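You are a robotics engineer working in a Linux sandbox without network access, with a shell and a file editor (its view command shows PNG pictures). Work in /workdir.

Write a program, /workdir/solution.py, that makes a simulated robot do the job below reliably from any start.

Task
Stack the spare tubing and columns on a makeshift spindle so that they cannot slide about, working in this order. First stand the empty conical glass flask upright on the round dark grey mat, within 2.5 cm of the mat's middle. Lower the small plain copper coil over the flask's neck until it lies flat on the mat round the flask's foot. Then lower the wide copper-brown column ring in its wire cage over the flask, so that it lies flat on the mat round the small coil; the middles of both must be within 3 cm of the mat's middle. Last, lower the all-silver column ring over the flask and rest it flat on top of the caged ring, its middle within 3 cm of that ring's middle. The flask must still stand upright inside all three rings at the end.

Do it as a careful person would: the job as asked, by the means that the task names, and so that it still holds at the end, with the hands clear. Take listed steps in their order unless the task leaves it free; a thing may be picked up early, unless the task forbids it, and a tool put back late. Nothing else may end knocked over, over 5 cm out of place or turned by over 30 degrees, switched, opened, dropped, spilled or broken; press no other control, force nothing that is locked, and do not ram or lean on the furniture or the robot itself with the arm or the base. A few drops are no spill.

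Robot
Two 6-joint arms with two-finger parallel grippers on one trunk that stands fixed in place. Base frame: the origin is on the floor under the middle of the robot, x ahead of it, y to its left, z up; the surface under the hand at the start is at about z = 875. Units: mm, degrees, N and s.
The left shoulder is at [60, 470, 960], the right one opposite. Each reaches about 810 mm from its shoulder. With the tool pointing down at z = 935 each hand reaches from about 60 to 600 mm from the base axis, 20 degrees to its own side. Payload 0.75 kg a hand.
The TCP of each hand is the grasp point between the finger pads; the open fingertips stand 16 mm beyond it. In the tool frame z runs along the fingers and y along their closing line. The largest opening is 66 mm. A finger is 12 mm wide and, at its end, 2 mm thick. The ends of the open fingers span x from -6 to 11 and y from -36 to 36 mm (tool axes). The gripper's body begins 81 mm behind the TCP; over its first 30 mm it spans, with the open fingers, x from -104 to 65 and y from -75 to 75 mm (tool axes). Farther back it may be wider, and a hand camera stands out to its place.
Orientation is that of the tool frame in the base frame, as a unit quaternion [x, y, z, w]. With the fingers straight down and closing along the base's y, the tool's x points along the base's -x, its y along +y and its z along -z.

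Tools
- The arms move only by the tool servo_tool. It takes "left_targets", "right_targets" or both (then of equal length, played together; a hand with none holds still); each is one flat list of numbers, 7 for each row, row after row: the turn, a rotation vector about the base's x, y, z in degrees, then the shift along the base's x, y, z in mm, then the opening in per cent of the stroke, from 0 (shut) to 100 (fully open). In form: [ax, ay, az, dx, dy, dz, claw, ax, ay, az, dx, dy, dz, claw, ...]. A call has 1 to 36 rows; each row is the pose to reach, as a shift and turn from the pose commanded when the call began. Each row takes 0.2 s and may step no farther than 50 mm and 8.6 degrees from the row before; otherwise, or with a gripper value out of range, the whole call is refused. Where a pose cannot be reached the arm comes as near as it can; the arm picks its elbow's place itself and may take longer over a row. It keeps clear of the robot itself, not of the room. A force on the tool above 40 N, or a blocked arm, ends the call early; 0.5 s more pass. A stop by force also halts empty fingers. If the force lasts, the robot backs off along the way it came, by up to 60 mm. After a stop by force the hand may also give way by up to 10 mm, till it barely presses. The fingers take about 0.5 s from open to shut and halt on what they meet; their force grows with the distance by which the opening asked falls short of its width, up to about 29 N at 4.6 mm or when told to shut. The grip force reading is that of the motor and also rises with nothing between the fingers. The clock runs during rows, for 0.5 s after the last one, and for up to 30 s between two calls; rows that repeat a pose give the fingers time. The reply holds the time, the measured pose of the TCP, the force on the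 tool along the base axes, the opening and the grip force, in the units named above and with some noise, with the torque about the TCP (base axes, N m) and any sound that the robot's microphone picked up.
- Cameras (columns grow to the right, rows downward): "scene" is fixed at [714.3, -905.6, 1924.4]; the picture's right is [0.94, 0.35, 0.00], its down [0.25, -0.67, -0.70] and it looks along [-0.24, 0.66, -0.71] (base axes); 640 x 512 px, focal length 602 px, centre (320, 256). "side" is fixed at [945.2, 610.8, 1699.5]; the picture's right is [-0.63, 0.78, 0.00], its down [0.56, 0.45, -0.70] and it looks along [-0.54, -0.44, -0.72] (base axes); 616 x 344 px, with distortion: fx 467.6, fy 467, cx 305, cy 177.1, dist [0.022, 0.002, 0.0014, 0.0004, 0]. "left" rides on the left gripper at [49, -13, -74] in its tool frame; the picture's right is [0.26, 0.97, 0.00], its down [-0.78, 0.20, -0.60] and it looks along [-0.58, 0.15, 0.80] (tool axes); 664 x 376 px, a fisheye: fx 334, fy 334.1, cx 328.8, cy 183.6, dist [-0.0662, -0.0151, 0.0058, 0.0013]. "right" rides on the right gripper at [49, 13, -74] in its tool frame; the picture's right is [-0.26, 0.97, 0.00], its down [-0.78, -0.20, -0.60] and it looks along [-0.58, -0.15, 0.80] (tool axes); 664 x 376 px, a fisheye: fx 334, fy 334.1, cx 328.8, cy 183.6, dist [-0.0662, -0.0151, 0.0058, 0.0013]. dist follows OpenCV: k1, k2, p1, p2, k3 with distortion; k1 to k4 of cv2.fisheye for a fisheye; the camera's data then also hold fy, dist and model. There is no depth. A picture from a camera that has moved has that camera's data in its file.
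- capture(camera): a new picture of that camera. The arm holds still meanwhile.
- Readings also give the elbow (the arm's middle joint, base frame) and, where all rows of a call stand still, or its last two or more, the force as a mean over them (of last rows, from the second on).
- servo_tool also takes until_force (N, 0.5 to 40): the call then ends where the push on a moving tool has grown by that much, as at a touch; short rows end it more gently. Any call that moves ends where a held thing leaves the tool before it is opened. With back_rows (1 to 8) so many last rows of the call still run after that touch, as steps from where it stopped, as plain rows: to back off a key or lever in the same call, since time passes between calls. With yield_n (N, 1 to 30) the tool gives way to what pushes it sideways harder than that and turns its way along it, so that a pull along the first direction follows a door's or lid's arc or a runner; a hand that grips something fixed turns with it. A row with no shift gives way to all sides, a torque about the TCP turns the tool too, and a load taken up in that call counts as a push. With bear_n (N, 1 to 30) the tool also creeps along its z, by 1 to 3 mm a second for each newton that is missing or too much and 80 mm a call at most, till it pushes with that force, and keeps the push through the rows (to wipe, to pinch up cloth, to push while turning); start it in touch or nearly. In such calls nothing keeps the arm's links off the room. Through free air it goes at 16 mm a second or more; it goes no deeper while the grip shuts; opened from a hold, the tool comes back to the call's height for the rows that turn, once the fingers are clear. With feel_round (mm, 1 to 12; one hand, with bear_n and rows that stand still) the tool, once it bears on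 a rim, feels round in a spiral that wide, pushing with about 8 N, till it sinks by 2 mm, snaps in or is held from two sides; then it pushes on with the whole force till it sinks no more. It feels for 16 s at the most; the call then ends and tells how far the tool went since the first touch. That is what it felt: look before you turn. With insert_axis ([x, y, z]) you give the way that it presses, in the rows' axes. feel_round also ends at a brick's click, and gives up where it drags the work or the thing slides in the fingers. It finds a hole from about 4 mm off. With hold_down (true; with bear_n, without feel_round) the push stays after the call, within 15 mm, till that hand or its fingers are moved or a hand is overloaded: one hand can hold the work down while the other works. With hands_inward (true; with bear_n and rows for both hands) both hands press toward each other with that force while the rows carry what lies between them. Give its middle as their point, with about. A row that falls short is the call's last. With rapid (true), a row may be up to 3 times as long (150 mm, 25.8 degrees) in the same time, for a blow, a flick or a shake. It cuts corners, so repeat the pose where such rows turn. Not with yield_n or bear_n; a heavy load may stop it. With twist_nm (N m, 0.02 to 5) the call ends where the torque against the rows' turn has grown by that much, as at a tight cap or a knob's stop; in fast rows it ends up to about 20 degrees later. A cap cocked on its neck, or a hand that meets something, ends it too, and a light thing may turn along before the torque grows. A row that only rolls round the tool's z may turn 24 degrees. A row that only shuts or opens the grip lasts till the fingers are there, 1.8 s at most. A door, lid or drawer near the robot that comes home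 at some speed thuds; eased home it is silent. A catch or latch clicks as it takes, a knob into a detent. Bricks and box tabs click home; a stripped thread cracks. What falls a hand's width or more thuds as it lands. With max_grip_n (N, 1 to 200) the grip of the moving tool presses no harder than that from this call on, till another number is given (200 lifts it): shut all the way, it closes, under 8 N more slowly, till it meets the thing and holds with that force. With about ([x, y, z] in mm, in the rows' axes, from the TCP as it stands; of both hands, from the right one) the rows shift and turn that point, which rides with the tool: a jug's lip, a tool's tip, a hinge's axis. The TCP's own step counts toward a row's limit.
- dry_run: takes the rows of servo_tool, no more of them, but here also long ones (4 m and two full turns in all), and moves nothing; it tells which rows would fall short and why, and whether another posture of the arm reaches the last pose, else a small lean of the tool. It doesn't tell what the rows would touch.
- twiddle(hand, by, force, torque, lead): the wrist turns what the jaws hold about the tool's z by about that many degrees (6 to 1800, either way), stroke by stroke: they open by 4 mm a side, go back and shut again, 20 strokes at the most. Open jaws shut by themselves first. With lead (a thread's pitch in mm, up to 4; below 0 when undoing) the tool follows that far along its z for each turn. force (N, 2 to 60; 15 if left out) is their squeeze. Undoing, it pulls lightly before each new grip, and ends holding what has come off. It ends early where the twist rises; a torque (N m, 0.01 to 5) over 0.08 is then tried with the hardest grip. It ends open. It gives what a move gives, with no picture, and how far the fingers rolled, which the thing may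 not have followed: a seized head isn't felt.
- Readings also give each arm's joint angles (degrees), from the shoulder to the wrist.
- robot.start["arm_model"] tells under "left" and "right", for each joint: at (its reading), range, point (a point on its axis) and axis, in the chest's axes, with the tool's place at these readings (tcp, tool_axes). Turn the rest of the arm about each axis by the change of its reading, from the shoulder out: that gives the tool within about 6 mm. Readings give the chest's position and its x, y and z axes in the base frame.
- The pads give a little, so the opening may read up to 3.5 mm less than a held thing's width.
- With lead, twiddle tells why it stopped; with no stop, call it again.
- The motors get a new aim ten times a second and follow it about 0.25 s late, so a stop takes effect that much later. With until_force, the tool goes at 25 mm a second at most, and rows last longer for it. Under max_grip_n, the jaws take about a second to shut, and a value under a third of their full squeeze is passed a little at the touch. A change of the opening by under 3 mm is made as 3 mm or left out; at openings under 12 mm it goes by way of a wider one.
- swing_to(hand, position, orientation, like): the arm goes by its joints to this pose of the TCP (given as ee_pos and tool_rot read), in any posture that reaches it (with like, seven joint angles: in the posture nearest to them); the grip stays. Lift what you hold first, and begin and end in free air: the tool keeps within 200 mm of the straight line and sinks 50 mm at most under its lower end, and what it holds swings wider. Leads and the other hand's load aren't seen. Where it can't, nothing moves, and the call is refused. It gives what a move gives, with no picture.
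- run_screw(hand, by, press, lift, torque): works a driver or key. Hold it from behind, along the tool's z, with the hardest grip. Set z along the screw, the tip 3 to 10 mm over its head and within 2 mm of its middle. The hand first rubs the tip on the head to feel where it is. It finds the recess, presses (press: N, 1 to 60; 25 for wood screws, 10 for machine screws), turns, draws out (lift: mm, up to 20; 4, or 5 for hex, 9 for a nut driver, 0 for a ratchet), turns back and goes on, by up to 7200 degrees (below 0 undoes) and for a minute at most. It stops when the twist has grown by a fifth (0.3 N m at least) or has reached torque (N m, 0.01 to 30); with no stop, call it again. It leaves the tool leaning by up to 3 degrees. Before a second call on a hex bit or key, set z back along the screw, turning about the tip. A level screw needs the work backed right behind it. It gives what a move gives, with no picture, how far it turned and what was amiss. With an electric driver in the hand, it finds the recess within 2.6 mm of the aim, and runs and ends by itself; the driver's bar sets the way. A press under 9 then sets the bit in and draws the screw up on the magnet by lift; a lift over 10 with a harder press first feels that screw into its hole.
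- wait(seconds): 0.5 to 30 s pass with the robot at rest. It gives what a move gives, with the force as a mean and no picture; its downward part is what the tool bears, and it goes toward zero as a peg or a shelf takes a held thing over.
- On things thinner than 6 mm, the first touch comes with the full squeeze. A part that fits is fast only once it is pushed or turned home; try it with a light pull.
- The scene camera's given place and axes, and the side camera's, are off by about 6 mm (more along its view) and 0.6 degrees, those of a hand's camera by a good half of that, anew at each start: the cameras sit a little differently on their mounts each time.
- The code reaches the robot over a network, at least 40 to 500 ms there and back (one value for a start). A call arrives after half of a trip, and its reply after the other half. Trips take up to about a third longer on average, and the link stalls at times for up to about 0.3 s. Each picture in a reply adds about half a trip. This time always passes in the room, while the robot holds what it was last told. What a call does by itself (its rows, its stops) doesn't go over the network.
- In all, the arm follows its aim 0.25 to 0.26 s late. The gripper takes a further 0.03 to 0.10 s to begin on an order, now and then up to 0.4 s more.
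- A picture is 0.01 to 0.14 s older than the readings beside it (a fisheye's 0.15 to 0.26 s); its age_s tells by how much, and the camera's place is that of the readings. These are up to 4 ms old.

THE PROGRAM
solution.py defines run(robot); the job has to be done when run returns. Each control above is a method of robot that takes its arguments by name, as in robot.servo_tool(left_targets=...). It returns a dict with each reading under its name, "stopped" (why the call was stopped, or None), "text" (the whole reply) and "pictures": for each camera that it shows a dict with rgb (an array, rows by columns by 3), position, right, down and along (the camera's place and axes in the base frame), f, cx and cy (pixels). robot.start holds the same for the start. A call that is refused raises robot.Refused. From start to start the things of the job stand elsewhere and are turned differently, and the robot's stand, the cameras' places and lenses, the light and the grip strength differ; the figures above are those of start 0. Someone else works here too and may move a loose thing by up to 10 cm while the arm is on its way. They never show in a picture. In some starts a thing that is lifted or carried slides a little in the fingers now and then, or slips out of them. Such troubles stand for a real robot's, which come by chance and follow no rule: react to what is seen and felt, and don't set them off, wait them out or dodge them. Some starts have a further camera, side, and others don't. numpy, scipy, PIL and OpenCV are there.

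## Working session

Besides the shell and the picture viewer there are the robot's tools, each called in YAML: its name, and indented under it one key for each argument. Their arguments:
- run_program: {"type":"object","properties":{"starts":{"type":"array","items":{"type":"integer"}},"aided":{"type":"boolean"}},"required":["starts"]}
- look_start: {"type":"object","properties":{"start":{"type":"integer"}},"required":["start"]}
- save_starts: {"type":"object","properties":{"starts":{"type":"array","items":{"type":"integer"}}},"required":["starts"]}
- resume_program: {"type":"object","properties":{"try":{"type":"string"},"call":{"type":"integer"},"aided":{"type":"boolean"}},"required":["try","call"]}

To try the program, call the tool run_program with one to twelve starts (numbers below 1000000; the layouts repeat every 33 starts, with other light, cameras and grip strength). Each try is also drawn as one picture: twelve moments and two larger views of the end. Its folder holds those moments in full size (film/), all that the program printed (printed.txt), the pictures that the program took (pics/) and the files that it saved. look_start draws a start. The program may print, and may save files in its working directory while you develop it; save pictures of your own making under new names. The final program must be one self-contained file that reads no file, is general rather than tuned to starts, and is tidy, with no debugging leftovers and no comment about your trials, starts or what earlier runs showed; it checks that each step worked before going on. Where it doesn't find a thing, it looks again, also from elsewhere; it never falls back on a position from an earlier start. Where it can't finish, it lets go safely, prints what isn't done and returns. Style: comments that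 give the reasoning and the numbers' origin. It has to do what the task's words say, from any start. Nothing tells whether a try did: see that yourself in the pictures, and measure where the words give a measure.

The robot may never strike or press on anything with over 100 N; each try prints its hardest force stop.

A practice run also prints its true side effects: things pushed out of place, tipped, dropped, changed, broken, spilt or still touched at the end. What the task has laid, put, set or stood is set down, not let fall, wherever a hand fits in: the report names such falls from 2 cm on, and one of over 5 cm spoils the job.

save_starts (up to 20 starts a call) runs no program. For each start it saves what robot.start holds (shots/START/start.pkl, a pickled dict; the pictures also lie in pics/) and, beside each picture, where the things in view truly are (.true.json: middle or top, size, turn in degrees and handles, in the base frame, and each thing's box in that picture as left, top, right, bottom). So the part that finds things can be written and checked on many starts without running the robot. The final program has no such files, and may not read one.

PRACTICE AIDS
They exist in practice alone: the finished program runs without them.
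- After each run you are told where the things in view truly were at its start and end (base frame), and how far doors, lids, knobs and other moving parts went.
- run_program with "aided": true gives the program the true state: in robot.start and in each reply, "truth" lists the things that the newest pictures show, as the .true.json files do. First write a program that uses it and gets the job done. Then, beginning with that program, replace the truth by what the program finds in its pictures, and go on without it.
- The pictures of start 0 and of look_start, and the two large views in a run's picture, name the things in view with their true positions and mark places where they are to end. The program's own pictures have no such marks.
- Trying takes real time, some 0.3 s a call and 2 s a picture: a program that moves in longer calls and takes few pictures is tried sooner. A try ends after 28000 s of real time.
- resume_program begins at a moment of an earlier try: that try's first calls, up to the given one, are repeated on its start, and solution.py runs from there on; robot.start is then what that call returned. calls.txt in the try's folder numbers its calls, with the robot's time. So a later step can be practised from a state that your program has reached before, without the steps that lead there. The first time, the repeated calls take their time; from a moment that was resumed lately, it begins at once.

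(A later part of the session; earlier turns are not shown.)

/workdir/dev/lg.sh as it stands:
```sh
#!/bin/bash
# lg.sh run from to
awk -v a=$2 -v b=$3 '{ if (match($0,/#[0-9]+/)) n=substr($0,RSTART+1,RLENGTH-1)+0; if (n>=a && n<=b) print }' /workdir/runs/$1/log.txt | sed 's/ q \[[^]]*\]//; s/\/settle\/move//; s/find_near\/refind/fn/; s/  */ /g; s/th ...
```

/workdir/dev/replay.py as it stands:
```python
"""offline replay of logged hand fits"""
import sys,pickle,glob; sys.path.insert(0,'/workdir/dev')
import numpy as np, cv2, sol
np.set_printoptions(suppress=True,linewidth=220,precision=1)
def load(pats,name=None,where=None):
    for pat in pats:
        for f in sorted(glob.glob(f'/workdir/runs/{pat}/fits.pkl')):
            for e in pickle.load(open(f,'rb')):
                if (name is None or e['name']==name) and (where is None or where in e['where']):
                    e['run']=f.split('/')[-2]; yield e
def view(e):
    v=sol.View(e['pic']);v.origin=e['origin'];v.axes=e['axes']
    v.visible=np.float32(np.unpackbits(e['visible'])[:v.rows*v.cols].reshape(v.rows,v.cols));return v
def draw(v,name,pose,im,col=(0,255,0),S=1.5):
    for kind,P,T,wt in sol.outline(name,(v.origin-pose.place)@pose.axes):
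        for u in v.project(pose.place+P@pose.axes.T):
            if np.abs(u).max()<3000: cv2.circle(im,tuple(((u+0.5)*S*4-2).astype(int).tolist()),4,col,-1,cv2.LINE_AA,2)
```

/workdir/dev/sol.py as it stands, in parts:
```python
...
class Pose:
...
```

```bash
cd /workdir; python dev/rs.py 013; grep -h "stack/find_near.* flask" runs/013*/log.txt | sed 's/stack\/find_near\/refind//' | cut -c1-170
```

```text
== 013_start18 ['#108', '178s']
   ** moved silver [405.0, -288.0, 892.0] -> [405.0, -281.0, 894.0] tilt 1 at call 89
   end: flask 4 coil 3 cage 5 silver 2 z [931, 886, 895, 929] tilt [0, 0, 0, 0]
   low: 78:ct/first_fault:mat 0.24/0.75; 107:ct/first_fault:cage 0.26/0.95; 107:ct/first_fault:mat 0.09/0.42
== 013_start19 ['#111', '228s']
   ** moved flask [456.0, 259.0, 928.0] -> [522.0, 307.0, 928.0] tilt 0 at call 5
   ** moved flask [416.0, -30.0, 934.0] -> [410.0, -27.0, 931.0] tilt 0 at call 24
   ** moved silver [328.0, -376.0, 892.0] -> [330.0, -367.0, 895.0] tilt 2 at call 92
   end: flask 15 coil 12 cage 11 silver 2 z [931, 886, 895, 929] tilt [0, 0, 0, 0]
   low: 6:tch/pick/sight:flask 0.21/1.00; 6:tch/pick/sight:flask 0.18/1.00; 110:ct/first_fault:silver 0.26/0.85
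== 013_start24 ['#150', '265s']
   ** moved coil [318.0, 94.0, 883.0] -> [309.0, 90.0, 883.0] tilt 0 at call 58
   ** moved cage [418.0, 66.0, 892.0] -> [413.0, 62.0, 893.0] tilt 1 at call 104
   end: flask 6 coil 12 cage 9 silver 4 z [931, 886, 895, 929] tilt [0, 0, 0, 0]
   low: 108:ack/check_hold:cage 0.23/0.50; 108:ack/check_hold:cage 0.25/0.50; 112:ack/check_hold:cage 0.24/0.49; 112:ack/check_hold:cage 0.24/0.49; 133:ick/check_hold:silver 0.19/0.52; 135:ack/check_hold:silver 0.18/0.52; 135:ack/check_hold:silver 0.19/0.51; 135:stack/aim:cage 0.29/0.37; 139:ack/check_hold:silver 0.17/0.52; 139:ack/check_hold:silver 0.18/0.53; 149:ct/first_fault:cage 0.26/0.75; 149:ct/first_fault:mat 0.16/0.43
== 013_start25 ['#124', '228s']
   ** moved coil [385.0, 173.0, 883.0] -> [378.0, 176.0, 883.0] tilt 0 at call 35
   !! stack/travel the left arm was stopped: stopped in row 4 (left hand): the held thing left the tool; the commanded pose is now the measured one
   end: flask 2 coil 6 cage 8 silver 5 z [931, 886, 895, 929] tilt [0, 0, 0, 0]
   low: 123:ct/first_fault:silver 0.21/0.89; 123:ct/first_fault:mat 0.19/0.32
== 013_start26 ['#107', '172s']
   ** moved coil [427.0, 208.0, 883.0] -> [426.0, 214.0, 883.0] tilt 0 at call 37
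   ** moved cage [427.0, 429.0, 892.0] -> [421.0, 420.0, 892.0] tilt 0 at call 61
   end: flask 4 coil 6 cage 8 silver 6 z [931, 886, 895, 929] tilt [0, 0, 0, 0]
   low: 106:ct/first_fault:cage 0.28/0.98; 106:ct/first_fault:silver 0.23/0.94; 106:ct/first_fault:mat 0.16/0.29
== 013_start27 ['#165', '300s']
   ** moved flask [470.0, 139.0, 928.0] -> [402.0, 89.0, 928.0] tilt 0 at call 5
   ** moved coil [322.0, 195.0, 883.0] -> [323.0, 201.0, 883.0] tilt 0 at call 38
   !! fetch/pick/grip the left arm was stopped: stopped in row 1 (left hand): the force on the tool passed its limit at 40 N (the readings are from after the stop); the commanded pose is now the measured one
   end: flask 1 coil 4 cage 5 silver 1 z [931, 886, 895, 929] tilt [0, 0, 0, 0]
   low: 6:tch/pick/sight:flask 0.04/1.00; 6:tch/pick/sight:flask 0.26/0.19; 164:ct/first_fault:cage 0.28/0.87; 164:ct/first_fault:silver 0.27/0.81; 164:ct/first_fault:mat 0.13/0.43
== 013_start28 ['#109', '231s']
   ** moved coil [309.0, 171.0, 883.0] -> [303.0, 168.0, 883.0] tilt 1 at call 35
   end: flask 1 coil 5 cage 4 silver 1 z [931, 886, 895, 929] tilt [0, 0, 0, 0]
   low: 108:ct/first_fault:cage 0.29/0.90; 108:ct/first_fault:silver 0.22/0.81; 108:ct/first_fault:mat 0.12/0.38
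== 013_start29 ['#147', '239s']
   ** moved flask [555.0, 81.0, 928.0] -> [492.0, 105.0, 928.0] tilt 0 at call 5
   ** moved coil [380.0, 88.0, 883.0] -> [387.0, 88.0, 883.0] tilt 0 at call 60
   ** moved cage [432.0, 277.0, 892.0] -> [428.0, 271.0, 892.0] tilt 0 at call 84
   end: flask 3 coil 12 cage 13 silver 5 z [931, 886, 895, 929] tilt [0, 0, 0, 0]
   low: 6:tch/pick/sight:flask 0.22/1.00; 6:tch/pick/sight:flask 0.14/0.63; 122:ct/first_fault:mat 0.19/0.76; 128:tch/pick/sight:silver 0.23/0.58; 128:tch/pick/sight:silver 0.23/0.58; 128:tch/pick/sight:silver 0.17/0.55; 131:ick/check_hold:silver 0.20/0.55; 131:ick/check_hold:silver 0.20/0.55; 133:ack/check_hold:silver 0.19/0.55; 133:ack/check_hold:silver 0.26/0.57; 136:ack/check_hold:silver 0.26/0.57; 146:ct/first_fault:cage 0.27/0.97; 146:ct/first_fault:silver 0.22/0.90; 146:ct/first_fault:mat 0.15/0.40
== 013_start30 ['#110', '183s']
   end: flask 8 coil 9 cage 9 silver 4 z [931, 886, 895, 929] tilt [0, 0, 0, 0]
   low: 99:ack/check_hold:silver 0.28/0.58; 109:ct/first_fault:cage 0.29/0.91; 109:ct/first_fault:silver 0.26/0.81; 109:ct/first_fault:mat 0.13/0.39
== 013_start31 ['#125', '231s']
   ** moved cage [389.0, 405.0, 892.0] -> [387.0, 398.0, 892.0] tilt 0 at call 62
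   end: flask 5 coil 9 cage 5 silver 3 z [931, 886, 895, 929] tilt [0, 0, 0, 0]
   low: 124:ct/first_fault:silver 0.26/0.80; 124:ct/first_fault:mat 0.16/0.29
== 013_start32 ['#107', '191s']
   end: flask 4 coil 6 cage 7 silver 4 z [931, 886, 895, 929] tilt [0, 0, 0, 0]
   low: 80:ct/first_fault:mat 0.17/0.76; 106:ct/first_fault:cage 0.28/0.93; 106:ct/first_fault:silver 0.26/0.85; 106:ct/first_fault:mat 0.07/0.48
   fit#37  flask [364.2 -45.2 870.4] d[-7.9  7.4 -5.6] tilt [3.8 1.7] m 0.56 s 0.62 true-off [ 0.2  1.8 -7.6] t0
   fit#64  flask [369.2 -37.9 863.1] d[ -2.4  18.7 -13.6] tilt [ 7.5 -0.6] m 0.55 s 0.79 true-off [  5.2  13.1 -14.9] t0
   fit#93  flask [379.7 -52.5 878.6] d[8.1 6.8 2.1] tilt [-1.5 -0.1] m 0.53 s 0.91 true-off [15.7  1.5  0.6] t0
   fit#42  flask [404.4 -17.1 866.4] d[-7.1 11.  -8.7] tilt [5.9 1. ] m 0.56 s 0.60 true-off [ -5.6   9.9 -11.6] t0
   fit#68  flask [404.5 -19.2 866.4] d[-9.  11.1 -8.9] tilt [5.8 0.3] m 0.56 s 0.71 true-off [ -5.5   8.8 -11.6] t0
   fit#96  flask [412.  -39.5 868. ] d[-1.3 -9.2 -8. ] tilt [-5.2  0.2] m 0.51 s 0.90 true-off [  2.  -10.5 -10. ] t0
   fit#62  flask [ 414.5 -181.5  874.2] d[-1.6 -5.9 -5.1] tilt [-2.3  0.1] m 0.51 s 0.50 true-off [-0.5  6.5 -3.8] t0
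   fit#108  flask [ 426.8 -166.7  884.6] d[12.5  6.   5.2] tilt [ 2.4 -2. ] m 0.48 s 0.81 true-off [12.8 18.3  6.6] t0
   fit#135  flask [ 418.2 -178.2  877.6] d[ 4.8 -5.2 -1.9] tilt [-1.3  0.5] m 0.51 s 1.00 true-off [ 4.2  6.8 -0.4] t0
   fit#57  flask [396.8  17.4 871.8] d[-3.1  6.8 -3.4] tilt [2.3 3.1] m 0.54 s 0.74 true-off [ 6.8 15.4 -6.2] t0
   fit#83  flask [398.7  12.5 875.6] d[-0.1  2.3 -1.1] tilt [0.8 3. ] m 0.51 s 0.90 true-off [ 8.7 10.5 -2.4] t0
   fit#110  flask [390.6  -3.8 869.7] d[ -7.9 -14.3  -6.2] tilt [-5.4 -1.4] m 0.52 s 0.78 true-off [ 0.6 -5.8 -8.3] t0
   fit#41  flask [460.7  -6.  876.4] d[-2.3  3.4  2.2] tilt [1.3 2.3] m 0.45 s 0.91 true-off [ 3.7 17.  -1.6] t0
   fit#66  flask [466.5 -28.3 901.6] d[  3.6 -19.1  27.6] tilt [-6.9  1.8] m 0.45 s 0.69 true-off [ 9.5 -5.3 23.6] t0
   fit#93  flask [460.4 -32.5 861.9] d[ -2.5 -23.5 -13.1] tilt [-4.4  1.3] m 0.48 s 0.78 true-off [  3.4  -9.5 -16.1] t0
   fit#79  flask [ 378.2 -132.2  878.3] d[ 3.1 16.5 -2. ] tilt [-1.2  1.1] m 0.55 s 0.74 true-off [ 4.2 11.8  0.3] t0
   fit#125  flask [ 375.9 -134.6  877. ] d[-1.5 -4.5 -5.3] tilt [-2.1  0.4] m 0.57 s 0.76 true-off [ 0.9  7.4 -1. ] t0
   fit#151  flask [ 381.7 -137.3  878.3] d[ 3.7 -7.3 -2.5] tilt [-1.   1.1] m 0.52 s 1.00 true-off [6.7 4.7 0.3] t0
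   fit#39  flask [389.4  -2.6 872.3] d[-0.3  8.2 -7.1] tilt [4.2 0.6] m 0.55 s 0.65 true-off [-0.6 -3.6 -5.7] t0
   fit#66  flask [394.2  -1.3 876.1] d[ 4.7  8.4 -3.6] tilt [ 3.7 -0.8] m 0.50 s 0.91 true-off [ 4.2 -2.3 -1.9] t0
   fit#93  flask [392.2  17.8 894.1] d[ 2.9 27.6 13.4] tilt [ 0.5 -5.8] m 0.46 s 0.75 true-off [ 2.2 16.8 16.1] t0
   fit#64  flask [ 441.2 -156.5  875.4] d[0.5 2.9 1.3] tilt [-0.6  0.1] m 0.53 s 0.74 true-off [-1.8 -7.5 -2.6] t0
   fit#109  flask [ 438.2 -160.6  872. ] d[-3.5 -0.2 -0.4] tilt [-1.4  1.4] m 0.54 s 0.81 true-off [ -4.8 -11.6  -6. ] t0
   fit#133  flask [ 436.1 -156.3  875.9] d[-4.8  3.3  2.1] tilt [0.4 1.6] m 0.51 s 1.00 true-off [-6.9 -7.3 -2.1] t0
   fit#44  flask [331.6   2.4 869.2] d[-4.6  8.8 -3.8] tilt [2.9 3.6] m 0.54 s 0.78 true-off [ 8.6 16.4 -8.8] t0
   fit#69  flask [336.1   5.1 869. ] d[ 0.5 12.1 -3.6] tilt [3.2 2.9] m 0.48 s 0.87 true-off [13.1 19.1 -9. ] t0
   fit#96  flask [322.6  -5.  890.4] d[-13.8   2.8  18.6] tilt [ 4.3 -2.1] m 0.53 s 0.99 true-off [-0.4  9.  12.4] t0
   fit#42  flask [ 390.8 -132.4  873.3] d[  3.7 -15.3  -5.1] tilt [-0.8  1.4] m 0.58 s 0.60 true-off [  6.8 -11.4  -4.7] t0
   fit#86  flask [ 383.5 -146.4  884.3] d[ -9.3 -12.4   6.3] tilt [-2.2  1.7] m 0.52 s 0.94 true-off [ -0.5 -22.4   6.3] t0
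   fit#111  flask [ 382.1 -139.   877.3] d[-12.7  -2.1   2. ] tilt [0.3 3.1] m 0.54 s 0.93 true-off [ -1.9 -15.   -0.7] t0
   fit#40  flask [404.2  -9.1 871.6] d[-7.6  4.  -3. ] tilt [2.8 2.8] m 0.55 s 0.68 true-off [-0.8  7.9 -6.4] t0
   fit#67  flask [405.3  -8.8 872.3] d[-5.1  3.9 -2.6] tilt [2.5 2.2] m 0.47 s 0.84 true-off [ 1.3  8.2 -5.7] t0
   fit#92  flask [409.3 -16.5 872.2] d[-1.  -3.3 -1.9] tilt [-3.1 -1.7] m 0.52 s 0.90 true-off [ 5.3  0.5 -5.8] t0
```

```bash
cd /workdir; dev/lg.sh 013_start26 62 76 200; echo; dev/lg.sh 013_start18 62 72 200
```

```text
#62 99s fetch/pick/move l n3 [335.3 420.6 911. ] F [ 1.7 -0.2 -11.1] w 14.4 31.1 flask:457,-23,878,t0 cage:421,419,888,t0 
 fit#63 fetch/pick/check_hold cage [403.8 428.3 887. ] d[ -5.1 -10.2 0.2] tilt [-0.5 0.3] m 0.44 s 0.55 true-off [-17.2 9.3 -2. ] t0
#64 106s stack/travel l n31 [ 443.5 153.1 1032.8] F [-11.8 10.6 -5.3] w 14.4 31.0 flask:457,-23,878,t0 cage:416,79,986,t8 
#65 108s stack/travel l n3 [ 454.4 116.5 1036.7] F [-11.9 11.9 -5.8] w 14.4 31.0 flask:457,-23,878,t0 cage:414,48,987,t8 
 fit#66 stack/check_hold cage [ 421.9 56.3 1014. ] d[0.7 0.5 0.4] tilt [-0.2 -0.1] m 0.34 s 0.54 true-off [ 7.9 8.3 12. ] t8
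 fit#66 stack/check_hold cage [ 421.8 56.5 1014.4] d[0.6 0.7 0.7] tilt [ 0. -0.2] m 0.34 s 0.54 true-off [ 7.8 8.5 12.4] t8
 fit#66 stack/fn flask [466.5 -28.3 901.6] d[ 3.6 -19.1 27.6] tilt [-6.9 1.8] m 0.45 s 0.69 true-off [ 9.5 -5.3 23.6] t0
 fit#66 stack/aim/refind coil [467.4 -5.3 884.3] d[-3.6 5.8 -1.4] tilt [-0. -0.3] m 0.39 s 0.67 true-off [13.4 9.7 6.3] t0
#67 110s stack/carry l n4 [ 498. 57.2 1025.1] F [-14.9 14.1 -7. ] w 14.4 30.9 flask:457,-23,878,t0 cage:457,-14,994,t2 
#68 111s stack/carry l n2 [ 499.1 56.2 1032.3] F [-4.8 4.9 -9.1] w 14.4 31.4 flask:457,-23,878,t0 cage:458,-15,1002,t1 
#69 113s stack/carry l n6 [496.6 58.4 965.7] F [ 2.1 -1.3 5.7] w 14.4 31.2 flask:457,-23,878,t0 cage:452,-13,934,t2 
 fit#70 stack/check_hold cage [464.3 -1.4 942.2] d[ 0.2 0.3 -0.5] tilt [0.5 0.3] m 0.42 s 0.54 true-off [12.3 11.6 5.2] t2
 fit#70 stack/aim/refind coil [466.8 -5.7 883.7] d[-4.1 5.4 -2. ] tilt [ 0.1 -0.1] m 0.42 s 0.42 true-off [12.8 9.3 5.7] t0
#71 115s stack/set_down/carry l n6 [496.9 58.9 917.2] F [ 0. -1.6 4.8] w 14.4 31.3 flask:457,-23,878,t0 cage:451,-13,888,t1 
#72 116s stack/set_down/feel_down/move l n2 [498.1 57.9 913.8] F [-12.3 12.5 0.9] w 14.4 31.1 flask:457,-23,878,t0 cage:452,-14,884,t1 
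#73 117s stack/set_down/feel_down/move l n2 [498.7 57. 911.4] F [-8.8 7.9 1.8] w 14.4 31.0 flask:457,-23,878,t0 cage:452,-16,882,t1 
#74 118s stack/set_down/feel_down/move l n2 [498.8 58.2 908. ] F [ 1.2 -0.1 4. ] w 14.4 31.1 flask:457,-23,878,t0 cage:453,-15,878,t1 
#75 119s stack/set_down/feel_down/move l n2 [498.2 57.9 905.9] F [-9.1 9.3 3. ] w 14.4 30.6 flask:457,-23,878,t0 cage:452,-15,878,t0 
#76 120s stack/set_down/feel_down/move l n2 [498.8 57. 905.4] F [ 3. -2.4 11. ] w 14.4 30.6 flask:457,-23,878,t0 cage:452,-16,878,t0 

#62 107s stack/travel l n31 [ 325.2 120. 1037.9] F [-6.7 12.3 -3.7] w 19.7 33.5 flask:364,-51,878,t0 cage:320,46,1011,t5 
#63 109s stack/travel l n4 [ 337.6 74. 1040.9] F [-6.9 12.1 -3.1] w 19.7 32.9 flask:364,-51,878,t0 cage:315,2,1016,t6 
 fit#64 stack/check_hold cage [ 319.8 -0.4 1016.9] d[ 1.1 -1.2 0.5] tilt [ 0.1 -0. ] m 0.37 s 0.52 true-off [ 4.8 -2.4 -10.1] t6
 fit#64 stack/fn flask [369.2 -37.9 863.1] d[ -2.4 18.7 -13.6] tilt [ 7.5 -0.6] m 0.55 s 0.79 true-off [ 5.2 13.1 -14.9] t0
 fit#64 stack/aim/refind coil [365.6 -57.7 878.6] d[-1.9 2.5 -0.4] tilt [ 0. -0.2] m 0.43 s 0.41 true-off [ 3.6 -10.7 0.6] t0
#65 111s stack/carry l n4 [ 381.6 21.5 1021.4] F [-8.4 18. -5.6] w 19.7 32.9 flask:364,-51,878,t0 cage:359,-51,996,t1 
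#66 113s stack/carry l n6 [381.4 23. 960.8] F [ 1.2 -1.1 6.2] w 19.7 33.0 flask:364,-51,878,t0 cage:361,-49,933,t2 
 fit#67 stack/check_hold cage [364.6 -51.9 936.7] d[ 0.1 -0.3 0.1] tilt [0.5 0.5] m 0.41 s 0.52 true-off [ 3.6 -2.9 0.7] t2
 fit#67 stack/aim/refind coil [366.1 -52.3 879.3] d[-1.5 7.9 0.3] tilt [-1. -0.5] m 0.48 s 0.35 true-off [ 4.1 -5.3 1.3] t0
#68 116s stack/set_down/carry l n6 [378.8 25.2 910.4] F [ 0.5 -2.9 5.2] w 19.7 33.1 flask:364,-51,878,t0 cage:358,-46,883,t2 
#69 116s stack/set_down/feel_down/move l n2 [379.6 22.1 906.8] F [-5.8 11.3 0.7] w 19.7 33.3 flask:364,-51,878,t0 cage:359,-48,879,t2 
#70 118s stack/set_down/feel_down/move l n2 [380. 24.1 904.1] F [-0.9 -2.2 4.4] w 19.7 33.4 flask:364,-51,878,t0 cage:360,-47,878,t2 
#71 118s stack/set_down/feel_down/move l n2 [380.5 23.6 902.7] F [-1.5 -1.2 6.1] w 19.7 33.1 flask:364,-51,878,t0 cage:360,-47,877,t1 
#72 119s stack/set_down/feel_down/move l n2 [380.5 23.5 899.3] F [-4.8 7.5 6.4] w 19.4 32.9 flask:364,-51,878,t0 cage:360,-47,878,t0 
```

```bash
cd /workdir; n=$(grep -B1 '^!!' runs/013_start27/log.txt | head -1 | sed 's/#\([0-9]*\).*/\1/'); dev/lg.sh 013_start27 $((n-9)) $((n+14)) 200; echo; dev/lg.sh 013_start19 14 27 200
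```

```text
 fit#29 fetch/pick/sight/fn coil [320. 193.9 873.6] d[-3.7 -1.1 -1.4] tilt [0.2 0.9] m 0.50 s 0.65 true-off [-2. -1.1 -1.4] t0
#30 69s fetch/pick l n6 [286.8 233.2 941.4] F [-1.3 -2.7 6.4] w 38.0 0.0 flask:374,-144,878,t0 coil:322,195,875,t0 
 fit#31 fetch/pick/sight/fn coil [322.2 195.9 872.9] d[-0.6 2.6 -1.5] tilt [-0.6 -0.4] m 0.50 s 0.69 true-off [ 0.2 0.9 -2.1] t0
#32 71s fetch/pick l n5 [286.6 236.2 893.6] F [ 1.8 -2.9 6.4] w 38.0 0.1 flask:374,-144,878,t0 coil:322,195,875,t0 
 fit#33 fetch/pick/sight/fn coil [321.1 197.1 872.6] d[-0.6 0.5 0. ] tilt [ 0.3 -1.2] m 0.50 s 0.66 true-off [-0.9 2.1 -2.4] t0
#34 73s fetch/pick/feel_down/move l n2 [285.2 234.3 890.1] F [ 1.5 -2.2 5.9] w 38.0 0.0 flask:374,-144,878,t0 coil:322,195,875,t0 
#35 74s fetch/pick/feel_down/move l n2 [284.9 234.7 887. ] F [ 0.2 -2.6 7.2] w 38.0 0.1 flask:374,-144,878,t0 coil:322,195,875,t0 
#36 75s fetch/pick/feel_down/move l n2 [285.1 234.6 886.8] F [-5.2 1.2 15.3] w 38.4 1.5 flask:374,-144,878,t0 coil:322,195,875,t0 
#37 76s fetch/pick/move l n2 [285.8 234.3 886.7] F [-9.3 13.5 8.6] w 38.8 1.6 flask:374,-144,878,t0 coil:322,195,875,t0 
** moved coil [322.0, 195.0, 883.0] -> [323.0, 201.0, 883.0] tilt 0 at call 38
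#38 77s fetch/pick/grip l n3 [285.4 236.3 886.6] F [ 2.4 -5.4 -0.6] w 10.3 0.0 stopped in row 1 (left hand): the force on the tool passed its limit at 40 N (the readings are from after the stop);  fla
!! fetch/pick/grip the left arm was stopped: stopped in row 1 (left hand): the force on the tool passed its limit at 40 N (the readings are from after the stop); 
#39 79s take_stock r n0 [ 320.1 -471.6 1106.7] F [-0.8 0.5 0.1] w 66.1 0.0 flask:374,-144,878,t0 coil:323,201,875,t0 
#40 81s take_stock/grip l n3 [285.4 236.4 886.6] F [ 0.9 -3.3 0.8] w 20.1 0.0 flask:374,-144,878,t0 coil:323,201,875,t0 
#41 84s take_stock/rise/move l n11 [ 285.7 235.5 1032.6] F [-0.4 -0.1 -9.3] w 20.1 0.0 flask:374,-144,878,t0 coil:323,201,875,t0 
#42 86s fetch/pick/move l n2 [ 282.7 231.3 1034.6] F [-2.8 11.4 -4.9] w 38.4 0.1 flask:374,-144,878,t0 coil:323,201,875,t0 
 fit#43 fetch/pick/sight/fn coil [318.6 200.6 873.4] d[-2. 3.6 1. ] tilt [-0. 1.6] m 0.48 s 0.68 true-off [-4.4 -0.4 -1.6] t0
#44 88s fetch/pick l n5 [282.1 237.2 942.7] F [ 0.6 -2.2 6.5] w 38.4 0.1 flask:374,-144,878,t0 coil:323,201,875,t0 
 fit#45 fetch/pick/sight/fn coil [322.3 202.3 873.7] d[-0.9 1.6 -0.8] tilt [-0.2 -0.4] m 0.50 s 0.67 true-off [-0.7 1.3 -1.3] t0
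#46 91s fetch/pick l n5 [282.9 236.8 895.6] F [ 1. -2.4 6.1] w 38.4 0.0 flask:374,-144,878,t0 coil:323,201,875,t0 
 fit#47 fetch/pick/sight/fn coil [321.7 203.1 873.4] d[-0.1 0.6 -0.1] tilt [ 0.1 -0.8] m 0.51 s 0.67 true-off [-1.3 2.1 -1.6] t0
#48 93s fetch/pick/feel_down/move l n2 [283.7 237.1 892.1] F [ 1.2 -2.6 6.8] w 38.4 0.0 flask:374,-144,878,t0 coil:323,201,875,t0 
#49 94s fetch/pick/feel_down/move l n2 [283. 237.6 888.4] F [ 1.4 -3.2 6.3] w 38.4 0.1 flask:374,-144,878,t0 coil:323,201,875,t0 
#50 95s fetch/pick/feel_down/move l n2 [283.2 237.9 886.7] F [-3.2 0.5 10.9] w 38.4 0.5 flask:374,-144,878,t0 coil:323,201,875,t0 
#51 96s fetch/pick/move l n2 [283. 237.5 886.9] F [-1.6 4.6 -5.4] w 38.4 0.5 flask:374,-144,878,t0 coil:323,201,875,t0 
#52 98s fetch/pick/grip l n3 [282.7 237. 887.2] F [-0.3 1.4 -0.1] w 6.1 29.8 flask:374,-144,878,t0 coil:323,205,874,t1 

#14 39s fetch/pick/grip l n3 [523.3 302.2 966.2] F [0. 1.9 5. ] w 26.7 32.5 flask:521,307,875,t1 
#15 40s fetch/pick/move l n3 [524.5 300.6 975.6] F [ 1.7 0.8 -10. ] w 26.7 32.2 flask:522,306,884,t0 
 fit#16 fetch/pick/check_hold flask [526.4 301.6 886.8] d[-0.5 0.2 1. ] tilt [-0.1 0.3] m 0.49 s 0.68 true-off [ 4.4 -4.4 1.8] t0
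#17 47s stack/travel l n24 [ 400.4 -24.7 1003.6] F [-8.8 17.1 -1.8] w 26.7 33.3 flask:402,-25,916,t3 
 fit#18 stack/check_hold flask [400.4 -29.1 915.5] d[-0.2 -1.7 0.7] tilt [-0.7 1.2] m 0.48 s 0.71 true-off [-1.6 -2.1 -3.5] t3
 fit#18 stack/fn mat [400.9 -24.4 874. ] d[-1.7 4.7 -1. ] tilt [5.1 7.6] m 0.44 s 0.34 true-off [ 3.9 -1.4 -0.5] t0
#19 50s stack/set_down/carry l n5 [414.9 -34.9 976.3] F [-11.5 20.1 -4.7] w 26.7 33.0 flask:413,-34,887,t7 
#20 52s stack/set_down/feel_down/move l n2 [416.6 -32.5 973. ] F [ 1.2 -2.7 6.6] w 26.7 33.0 flask:414,-31,884,t7 
#21 53s stack/set_down/feel_down/move l n2 [416.4 -32.1 969.4] F [ 0.7 -4.3 5.7] w 26.7 32.5 flask:414,-30,881,t7 
#22 55s stack/set_down/feel_down/move l n2 [417.6 -31.3 965.4] F [ 2.4 -4.2 6.5] w 26.7 32.4 flask:416,-30,877,t6 
#23 56s stack/set_down/feel_down/move l n2 [417.9 -31.7 965.5] F [-6.7 14.9 0.7] w 26.7 32.8 flask:416,-30,877,t7 
** moved flask [416.0, -30.0, 934.0] -> [410.0, -27.0, 931.0] tilt 0 at call 24
#24 58s stack/let_go/grip l n3 [415. -33.6 963.1] F [-1.2 5.3 1.8] w 46.8 0.2 flask:410,-27,878,t0 
#25 60s stack/let_go/move l n5 [ 415.7 -36. 1000.4] F [ 1.6 -2.1 -7.6] w 46.8 0.1 flask:410,-27,878,t0 
#26 62s stack/let_go/rise/move l n4 [ 416. -36.6 1058.8] F [-10.8 19.1 -10. ] w 46.8 0.1 flask:410,-27,878,t0 
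#27 64s stack/inspect/look_down/move l n6 [ 414.9 -29.3 1080.7] F [ 0.2 -0.5 2.6] w 65.7 0.1 flask:410,-27,878,t0 
```

```bash
cd /workdir; for f in runs/01[23]*/log.txt; do grep -B2 -A1 "pick/grip.* coil:" $f | grep -v '^\*\*' | grep -v "^--" | python -c "
import sys,re
o=[]
for l in sys.stdin:
    m=re.match(r'#\d+ \d+s (\S+) . n\d+ \[([^\]]*)\] F \[([^\]]*)\] w (\S+).*coil:(\S+)',l)
    if m: o.append(f'{m[1][-9:]} z{m[2].split()[2]} F{m[3].split()[2]} w{m[4]} {m[5].split(\",\",2)[2]}')
print('$f'[5:16],' | '.join(o))"; done; cat > dev/t18.py <<'E'
import sys; sys.path.insert(0,'/workdir/dev')
import replay, numpy as np, cv2, sol
from sol import *
want=[('013_start19',None),('012_start19',None),('013_start18',None),('013_start26',None)]
ims=[]
for run,i in want:
    e=[e for e in replay.load([run],'mat','stack/find_near')][0]
    v=replay.view(e);p=Pose(*e['res']);S=1.2
    im=np.uint8(np.clip(e['pic']['rgb'][:,:,::-1]*2.0,0,255));im[v.visible==0]//=2
    im=cv2.resize(im,None,fx=S,fy=S,interpolation=cv2.INTER_CUBIC)
    replay.draw(v,'mat',p,im,S=S);ims.append(im)
cv2.imwrite('dev/m1.png',np.vstack([np.hstack(ims[:2]),np.hstack(ims[2:])]))
E
python dev/t18.py
```

```text
012_start17 pick/move z884.6 F-4.5 w37.8 875,t0 | pick/grip z884.8 F0.1 w10.4 875,t0 | pick/move z896.8 F-13.1 w9.2 874,t7
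012_start18 pick/move z893.9 F-5.5 w37.9 875,t0 | pick/grip z894.2 F-0.2 w5.8 875,t0 | pick/move z901.6 F-11.7 w5.8 881,t1 | down/move z891.4 F12.3 w38.4 874,t2 | pick/move z891.5 F-2. w37.9 874,t2 | pick/grip z890.8 F-0.1 w5.8 874,t2 | pick/move z897.6 F-11.4 w5.8 882,t2
012_start19 down/move z894.9 F22.1 w39.0 875,t0 | pick/move z895. F9.1 w39.0 875,t0 | pick/grip z894.8 F7.6 w9.9 875,t1 | pick/move z903.5 F-11.9 w9.9 883,t1
012_start20 down/move z887.4 F15.2 w38.8 875,t0 | pick/move z887.5 F6.8 w38.8 875,t0 | pick/grip z887.3 F6.5 w10.8 875,t0 | pick/move z898.4 F-11.6 w9.6 873,t7
012_start21 pick/move z888.7 F7.5 w38.8 875,t0 | pick/grip z888.8 F6.9 w5.8 875,t1 | pick/move z891. F-10.2 w5.8 876,t1
012_start22 pick/move z891.5 F-4. w37.6 875,t0 | pick/grip z891.8 F0.3 w11.0 875,t1 | pick/move z893.3 F-7.4 w11.0 876,t0 | pick/move z891.6 F-1.2 w37.6 875,t0 | pick/grip z891.8 F-0.3 w9.1 875,t0 | pick/move z895.7 F-10.1 w9.1 878,t1
012_start23 down/move z889.2 F10.3 w38.3 875,t0 | pick/move z889.5 F-2.2 w38.3 875,t0 | pick/grip z889.9 F0.3 w10.6 875,t0 | pick/move z897.3 F-10.7 w9.2 874,t5
012_start24 pick/move z892.3 F-4.6 w38.2 875,t0 | pick/grip z892.8 F-0.5 w5.9 875,t0 | pick/move z895.2 F-8.1 w5.7 875,t2
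013_start18 down/move z894.4 F12.8 w38.4 875,t0 | pick/move z895. F-6.3 w37.9 875,t0 | pick/grip z895.9 F-0.8 w5.8 875,t0 | pick/move z905.6 F-11.4 w5.8 884,t1
013_start19 down/move z895.2 F19.6 w39.3 875,t0 | pick/move z895.4 F0.2 w37.8 875,t0 | pick/grip z895.8 F-0.4 w10.8 875,t1 | pick/move z902.8 F-11.6 w10.8 882,t0
013_start24 pick/move z892.4 F-4. w38.0 875,t0 | pick/grip z892.3 F0.6 w5.9 875,t0 | pick/move z893.7 F-6.7 w5.9 875,t1
013_start25 pick/move z890.4 F-5.6 w37.5 875,t0 | pick/grip z890.5 F-0.3 w6.5 875,t0 | pick/move z899.1 F-12.8 w6.5 883,t0 | down/move z891. F15.6 w40.0 875,t0 | pick/move z891.4 F-4.7 w38.0 875,t0 | pick/grip z892.4 F0.5 w6.8 875,t1 | pick/move z899.7 F-12.3 w6.8 883,t1
013_start26 pick/move z885.8 F3.5 w37.8 875,t0 | pick/grip z886.3 F2.8 w10.2 875,t0 | pick/move z896.6 F-12.1 w8.4 877,t7
013_start27 pick/move z886.7 F8.6 w38.8 875,t0 | pick/grip z886.6 F-0.6 w10.3 875,t0 | down/move z886.7 F10.9 w38.4 875,t0 | pick/move z886.9 F-5.4 w38.4 875,t0 | pick/grip z887.2 F-0.1 w6.1 874,t1 | pick/move z898.4 F-10.6 w6.1 886,t1 | down/move z891.6 F5.4 w38.0 875,t0 | pick/move z891.5 F-2.9 w37.6 875,t0 | pick/grip z891.8 F-0.7 w6.1 875,t1 | pick/move z897.2 F-10.8 w6.1 880,t1
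013_start28 pick/move z891.3 F-3.8 w37.8 875,t0 | pick/grip z891.3 F0.2 w5.6 875,t1 | pick/move z901.4 F-10.8 w5.6 885,t0
013_start29 pick/move z894.4 F-2.1 w38.1 875,t0 | pick/grip z894.9 F-0.5 w5.7 875,t0 | pick/move z902. F-10.5 w5.7 881,t1
013_start30 down/move z893.5 F11.7 w38.2 875,t0 | pick/move z893.7 F-9.1 w38.0 875,t0 | pick/grip z894.8 F-0.8 w6.3 875,t1 | pick/move z906.3 F-10.6 w6.3 886,t1
013_start31 down/move z888.6 F9.8 w38.5 875,t0 | pick/move z888.6 F1.6 w38.2 875,t0 | pick/grip z889. F1.7 w10.7 875,t0 | pick/move z891.1 F-10.9 w10.5 876,t1
013_start32 down/move z891.7 F9.9 w38.2 875,t0 | pick/move z892.5 F-5.5 w38.0 875,t0 | pick/grip z892.7 F-0.7 w9.9 875,t0 | pick/move z905.7 F-10.9 w9.9 888,t0
```

View /workdir/dev/m1.png

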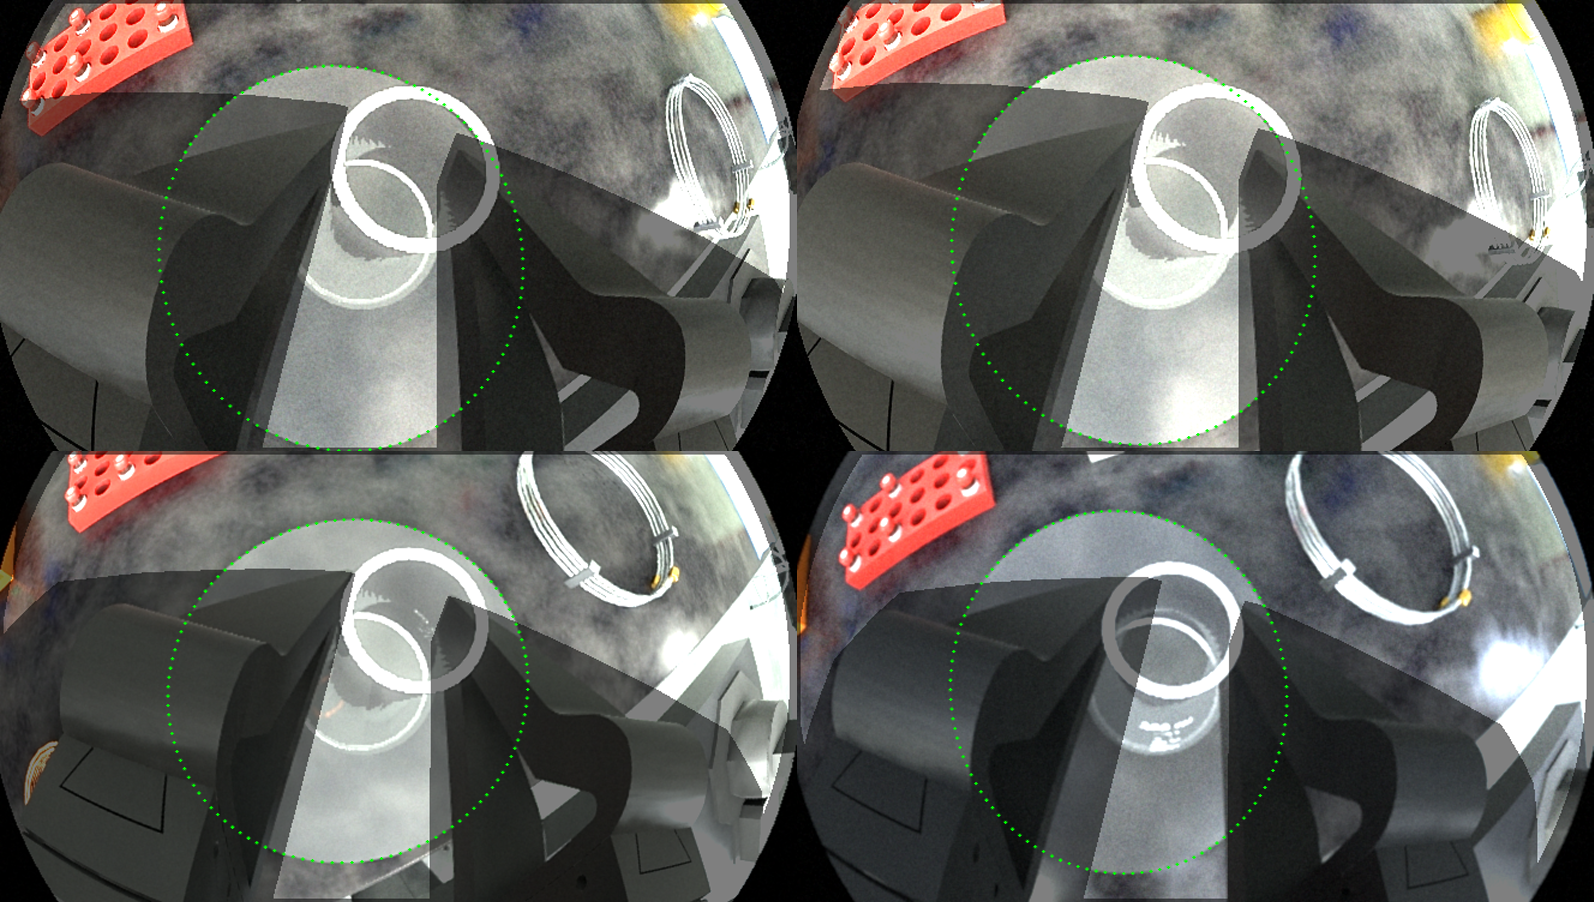

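```bash
cd /workdir; cat > dev/t18.py <<'E'
import sys; sys.path.insert(0,'/workdir/dev')
import replay, numpy as np, cv2, sol
from sol import *
want=[('013_start29',128),('013_start29',131),('013_start24',135),('012_start23',97)]
ims=[]
for run,i in want:
    e=[e for e in replay.load([run],'silver') if e['id']==i][0]
    v=replay.view(e);p=Pose(*e['res']);S=1.3
    im=np.uint8(np.clip(e['pic']['rgb'][:,:,::-1]*1.0,0,255))
    im=cv2.resize(im,None,fx=S,fy=S,interpolation=cv2.INTER_CUBIC)
    replay.draw(v,'silver',p,im,S=S);ims.append(im)
cv2.imwrite('dev/m1.png',np.vstack([np.hstack(ims[:2]),np.hstack(ims[2:])]))
E
python dev/t18.py; grep -h "pick/sight.* silver" runs/01[123]*/log.txt | awk '{for(i=1;i<=NF;i++) if($i=="m") printf "%s ", $(i+1)}'
```

```text
0.42 0.42 0.45 0.33 0.33 0.34 0.41 0.40 0.41 0.46 0.42 0.40 0.40 0.45 0.44 0.39 0.37 0.38 0.39 0.41 0.46 0.43 0.42 0.43 0.45 0.41 0.41 0.43 0.44 0.44 0.32 0.38 0.38 0.39 0.41 0.40 0.43 0.43 0.47 0.46 0.46 0.44 0.35 0.34 0.35 0.42 0.44 0.45 0.34 0.37 0.37 0.36 0.34 0.35 0.42 0.41 0.40 0.40 0.40 0.34 0.43 0.43 0.45 0.39 0.43 0.44 0.40 0.34 0.23 0.23 0.36 0.17 0.37 0.33 0.33 0.41 0.43 0.46 0.34 0.40 0.40 
```

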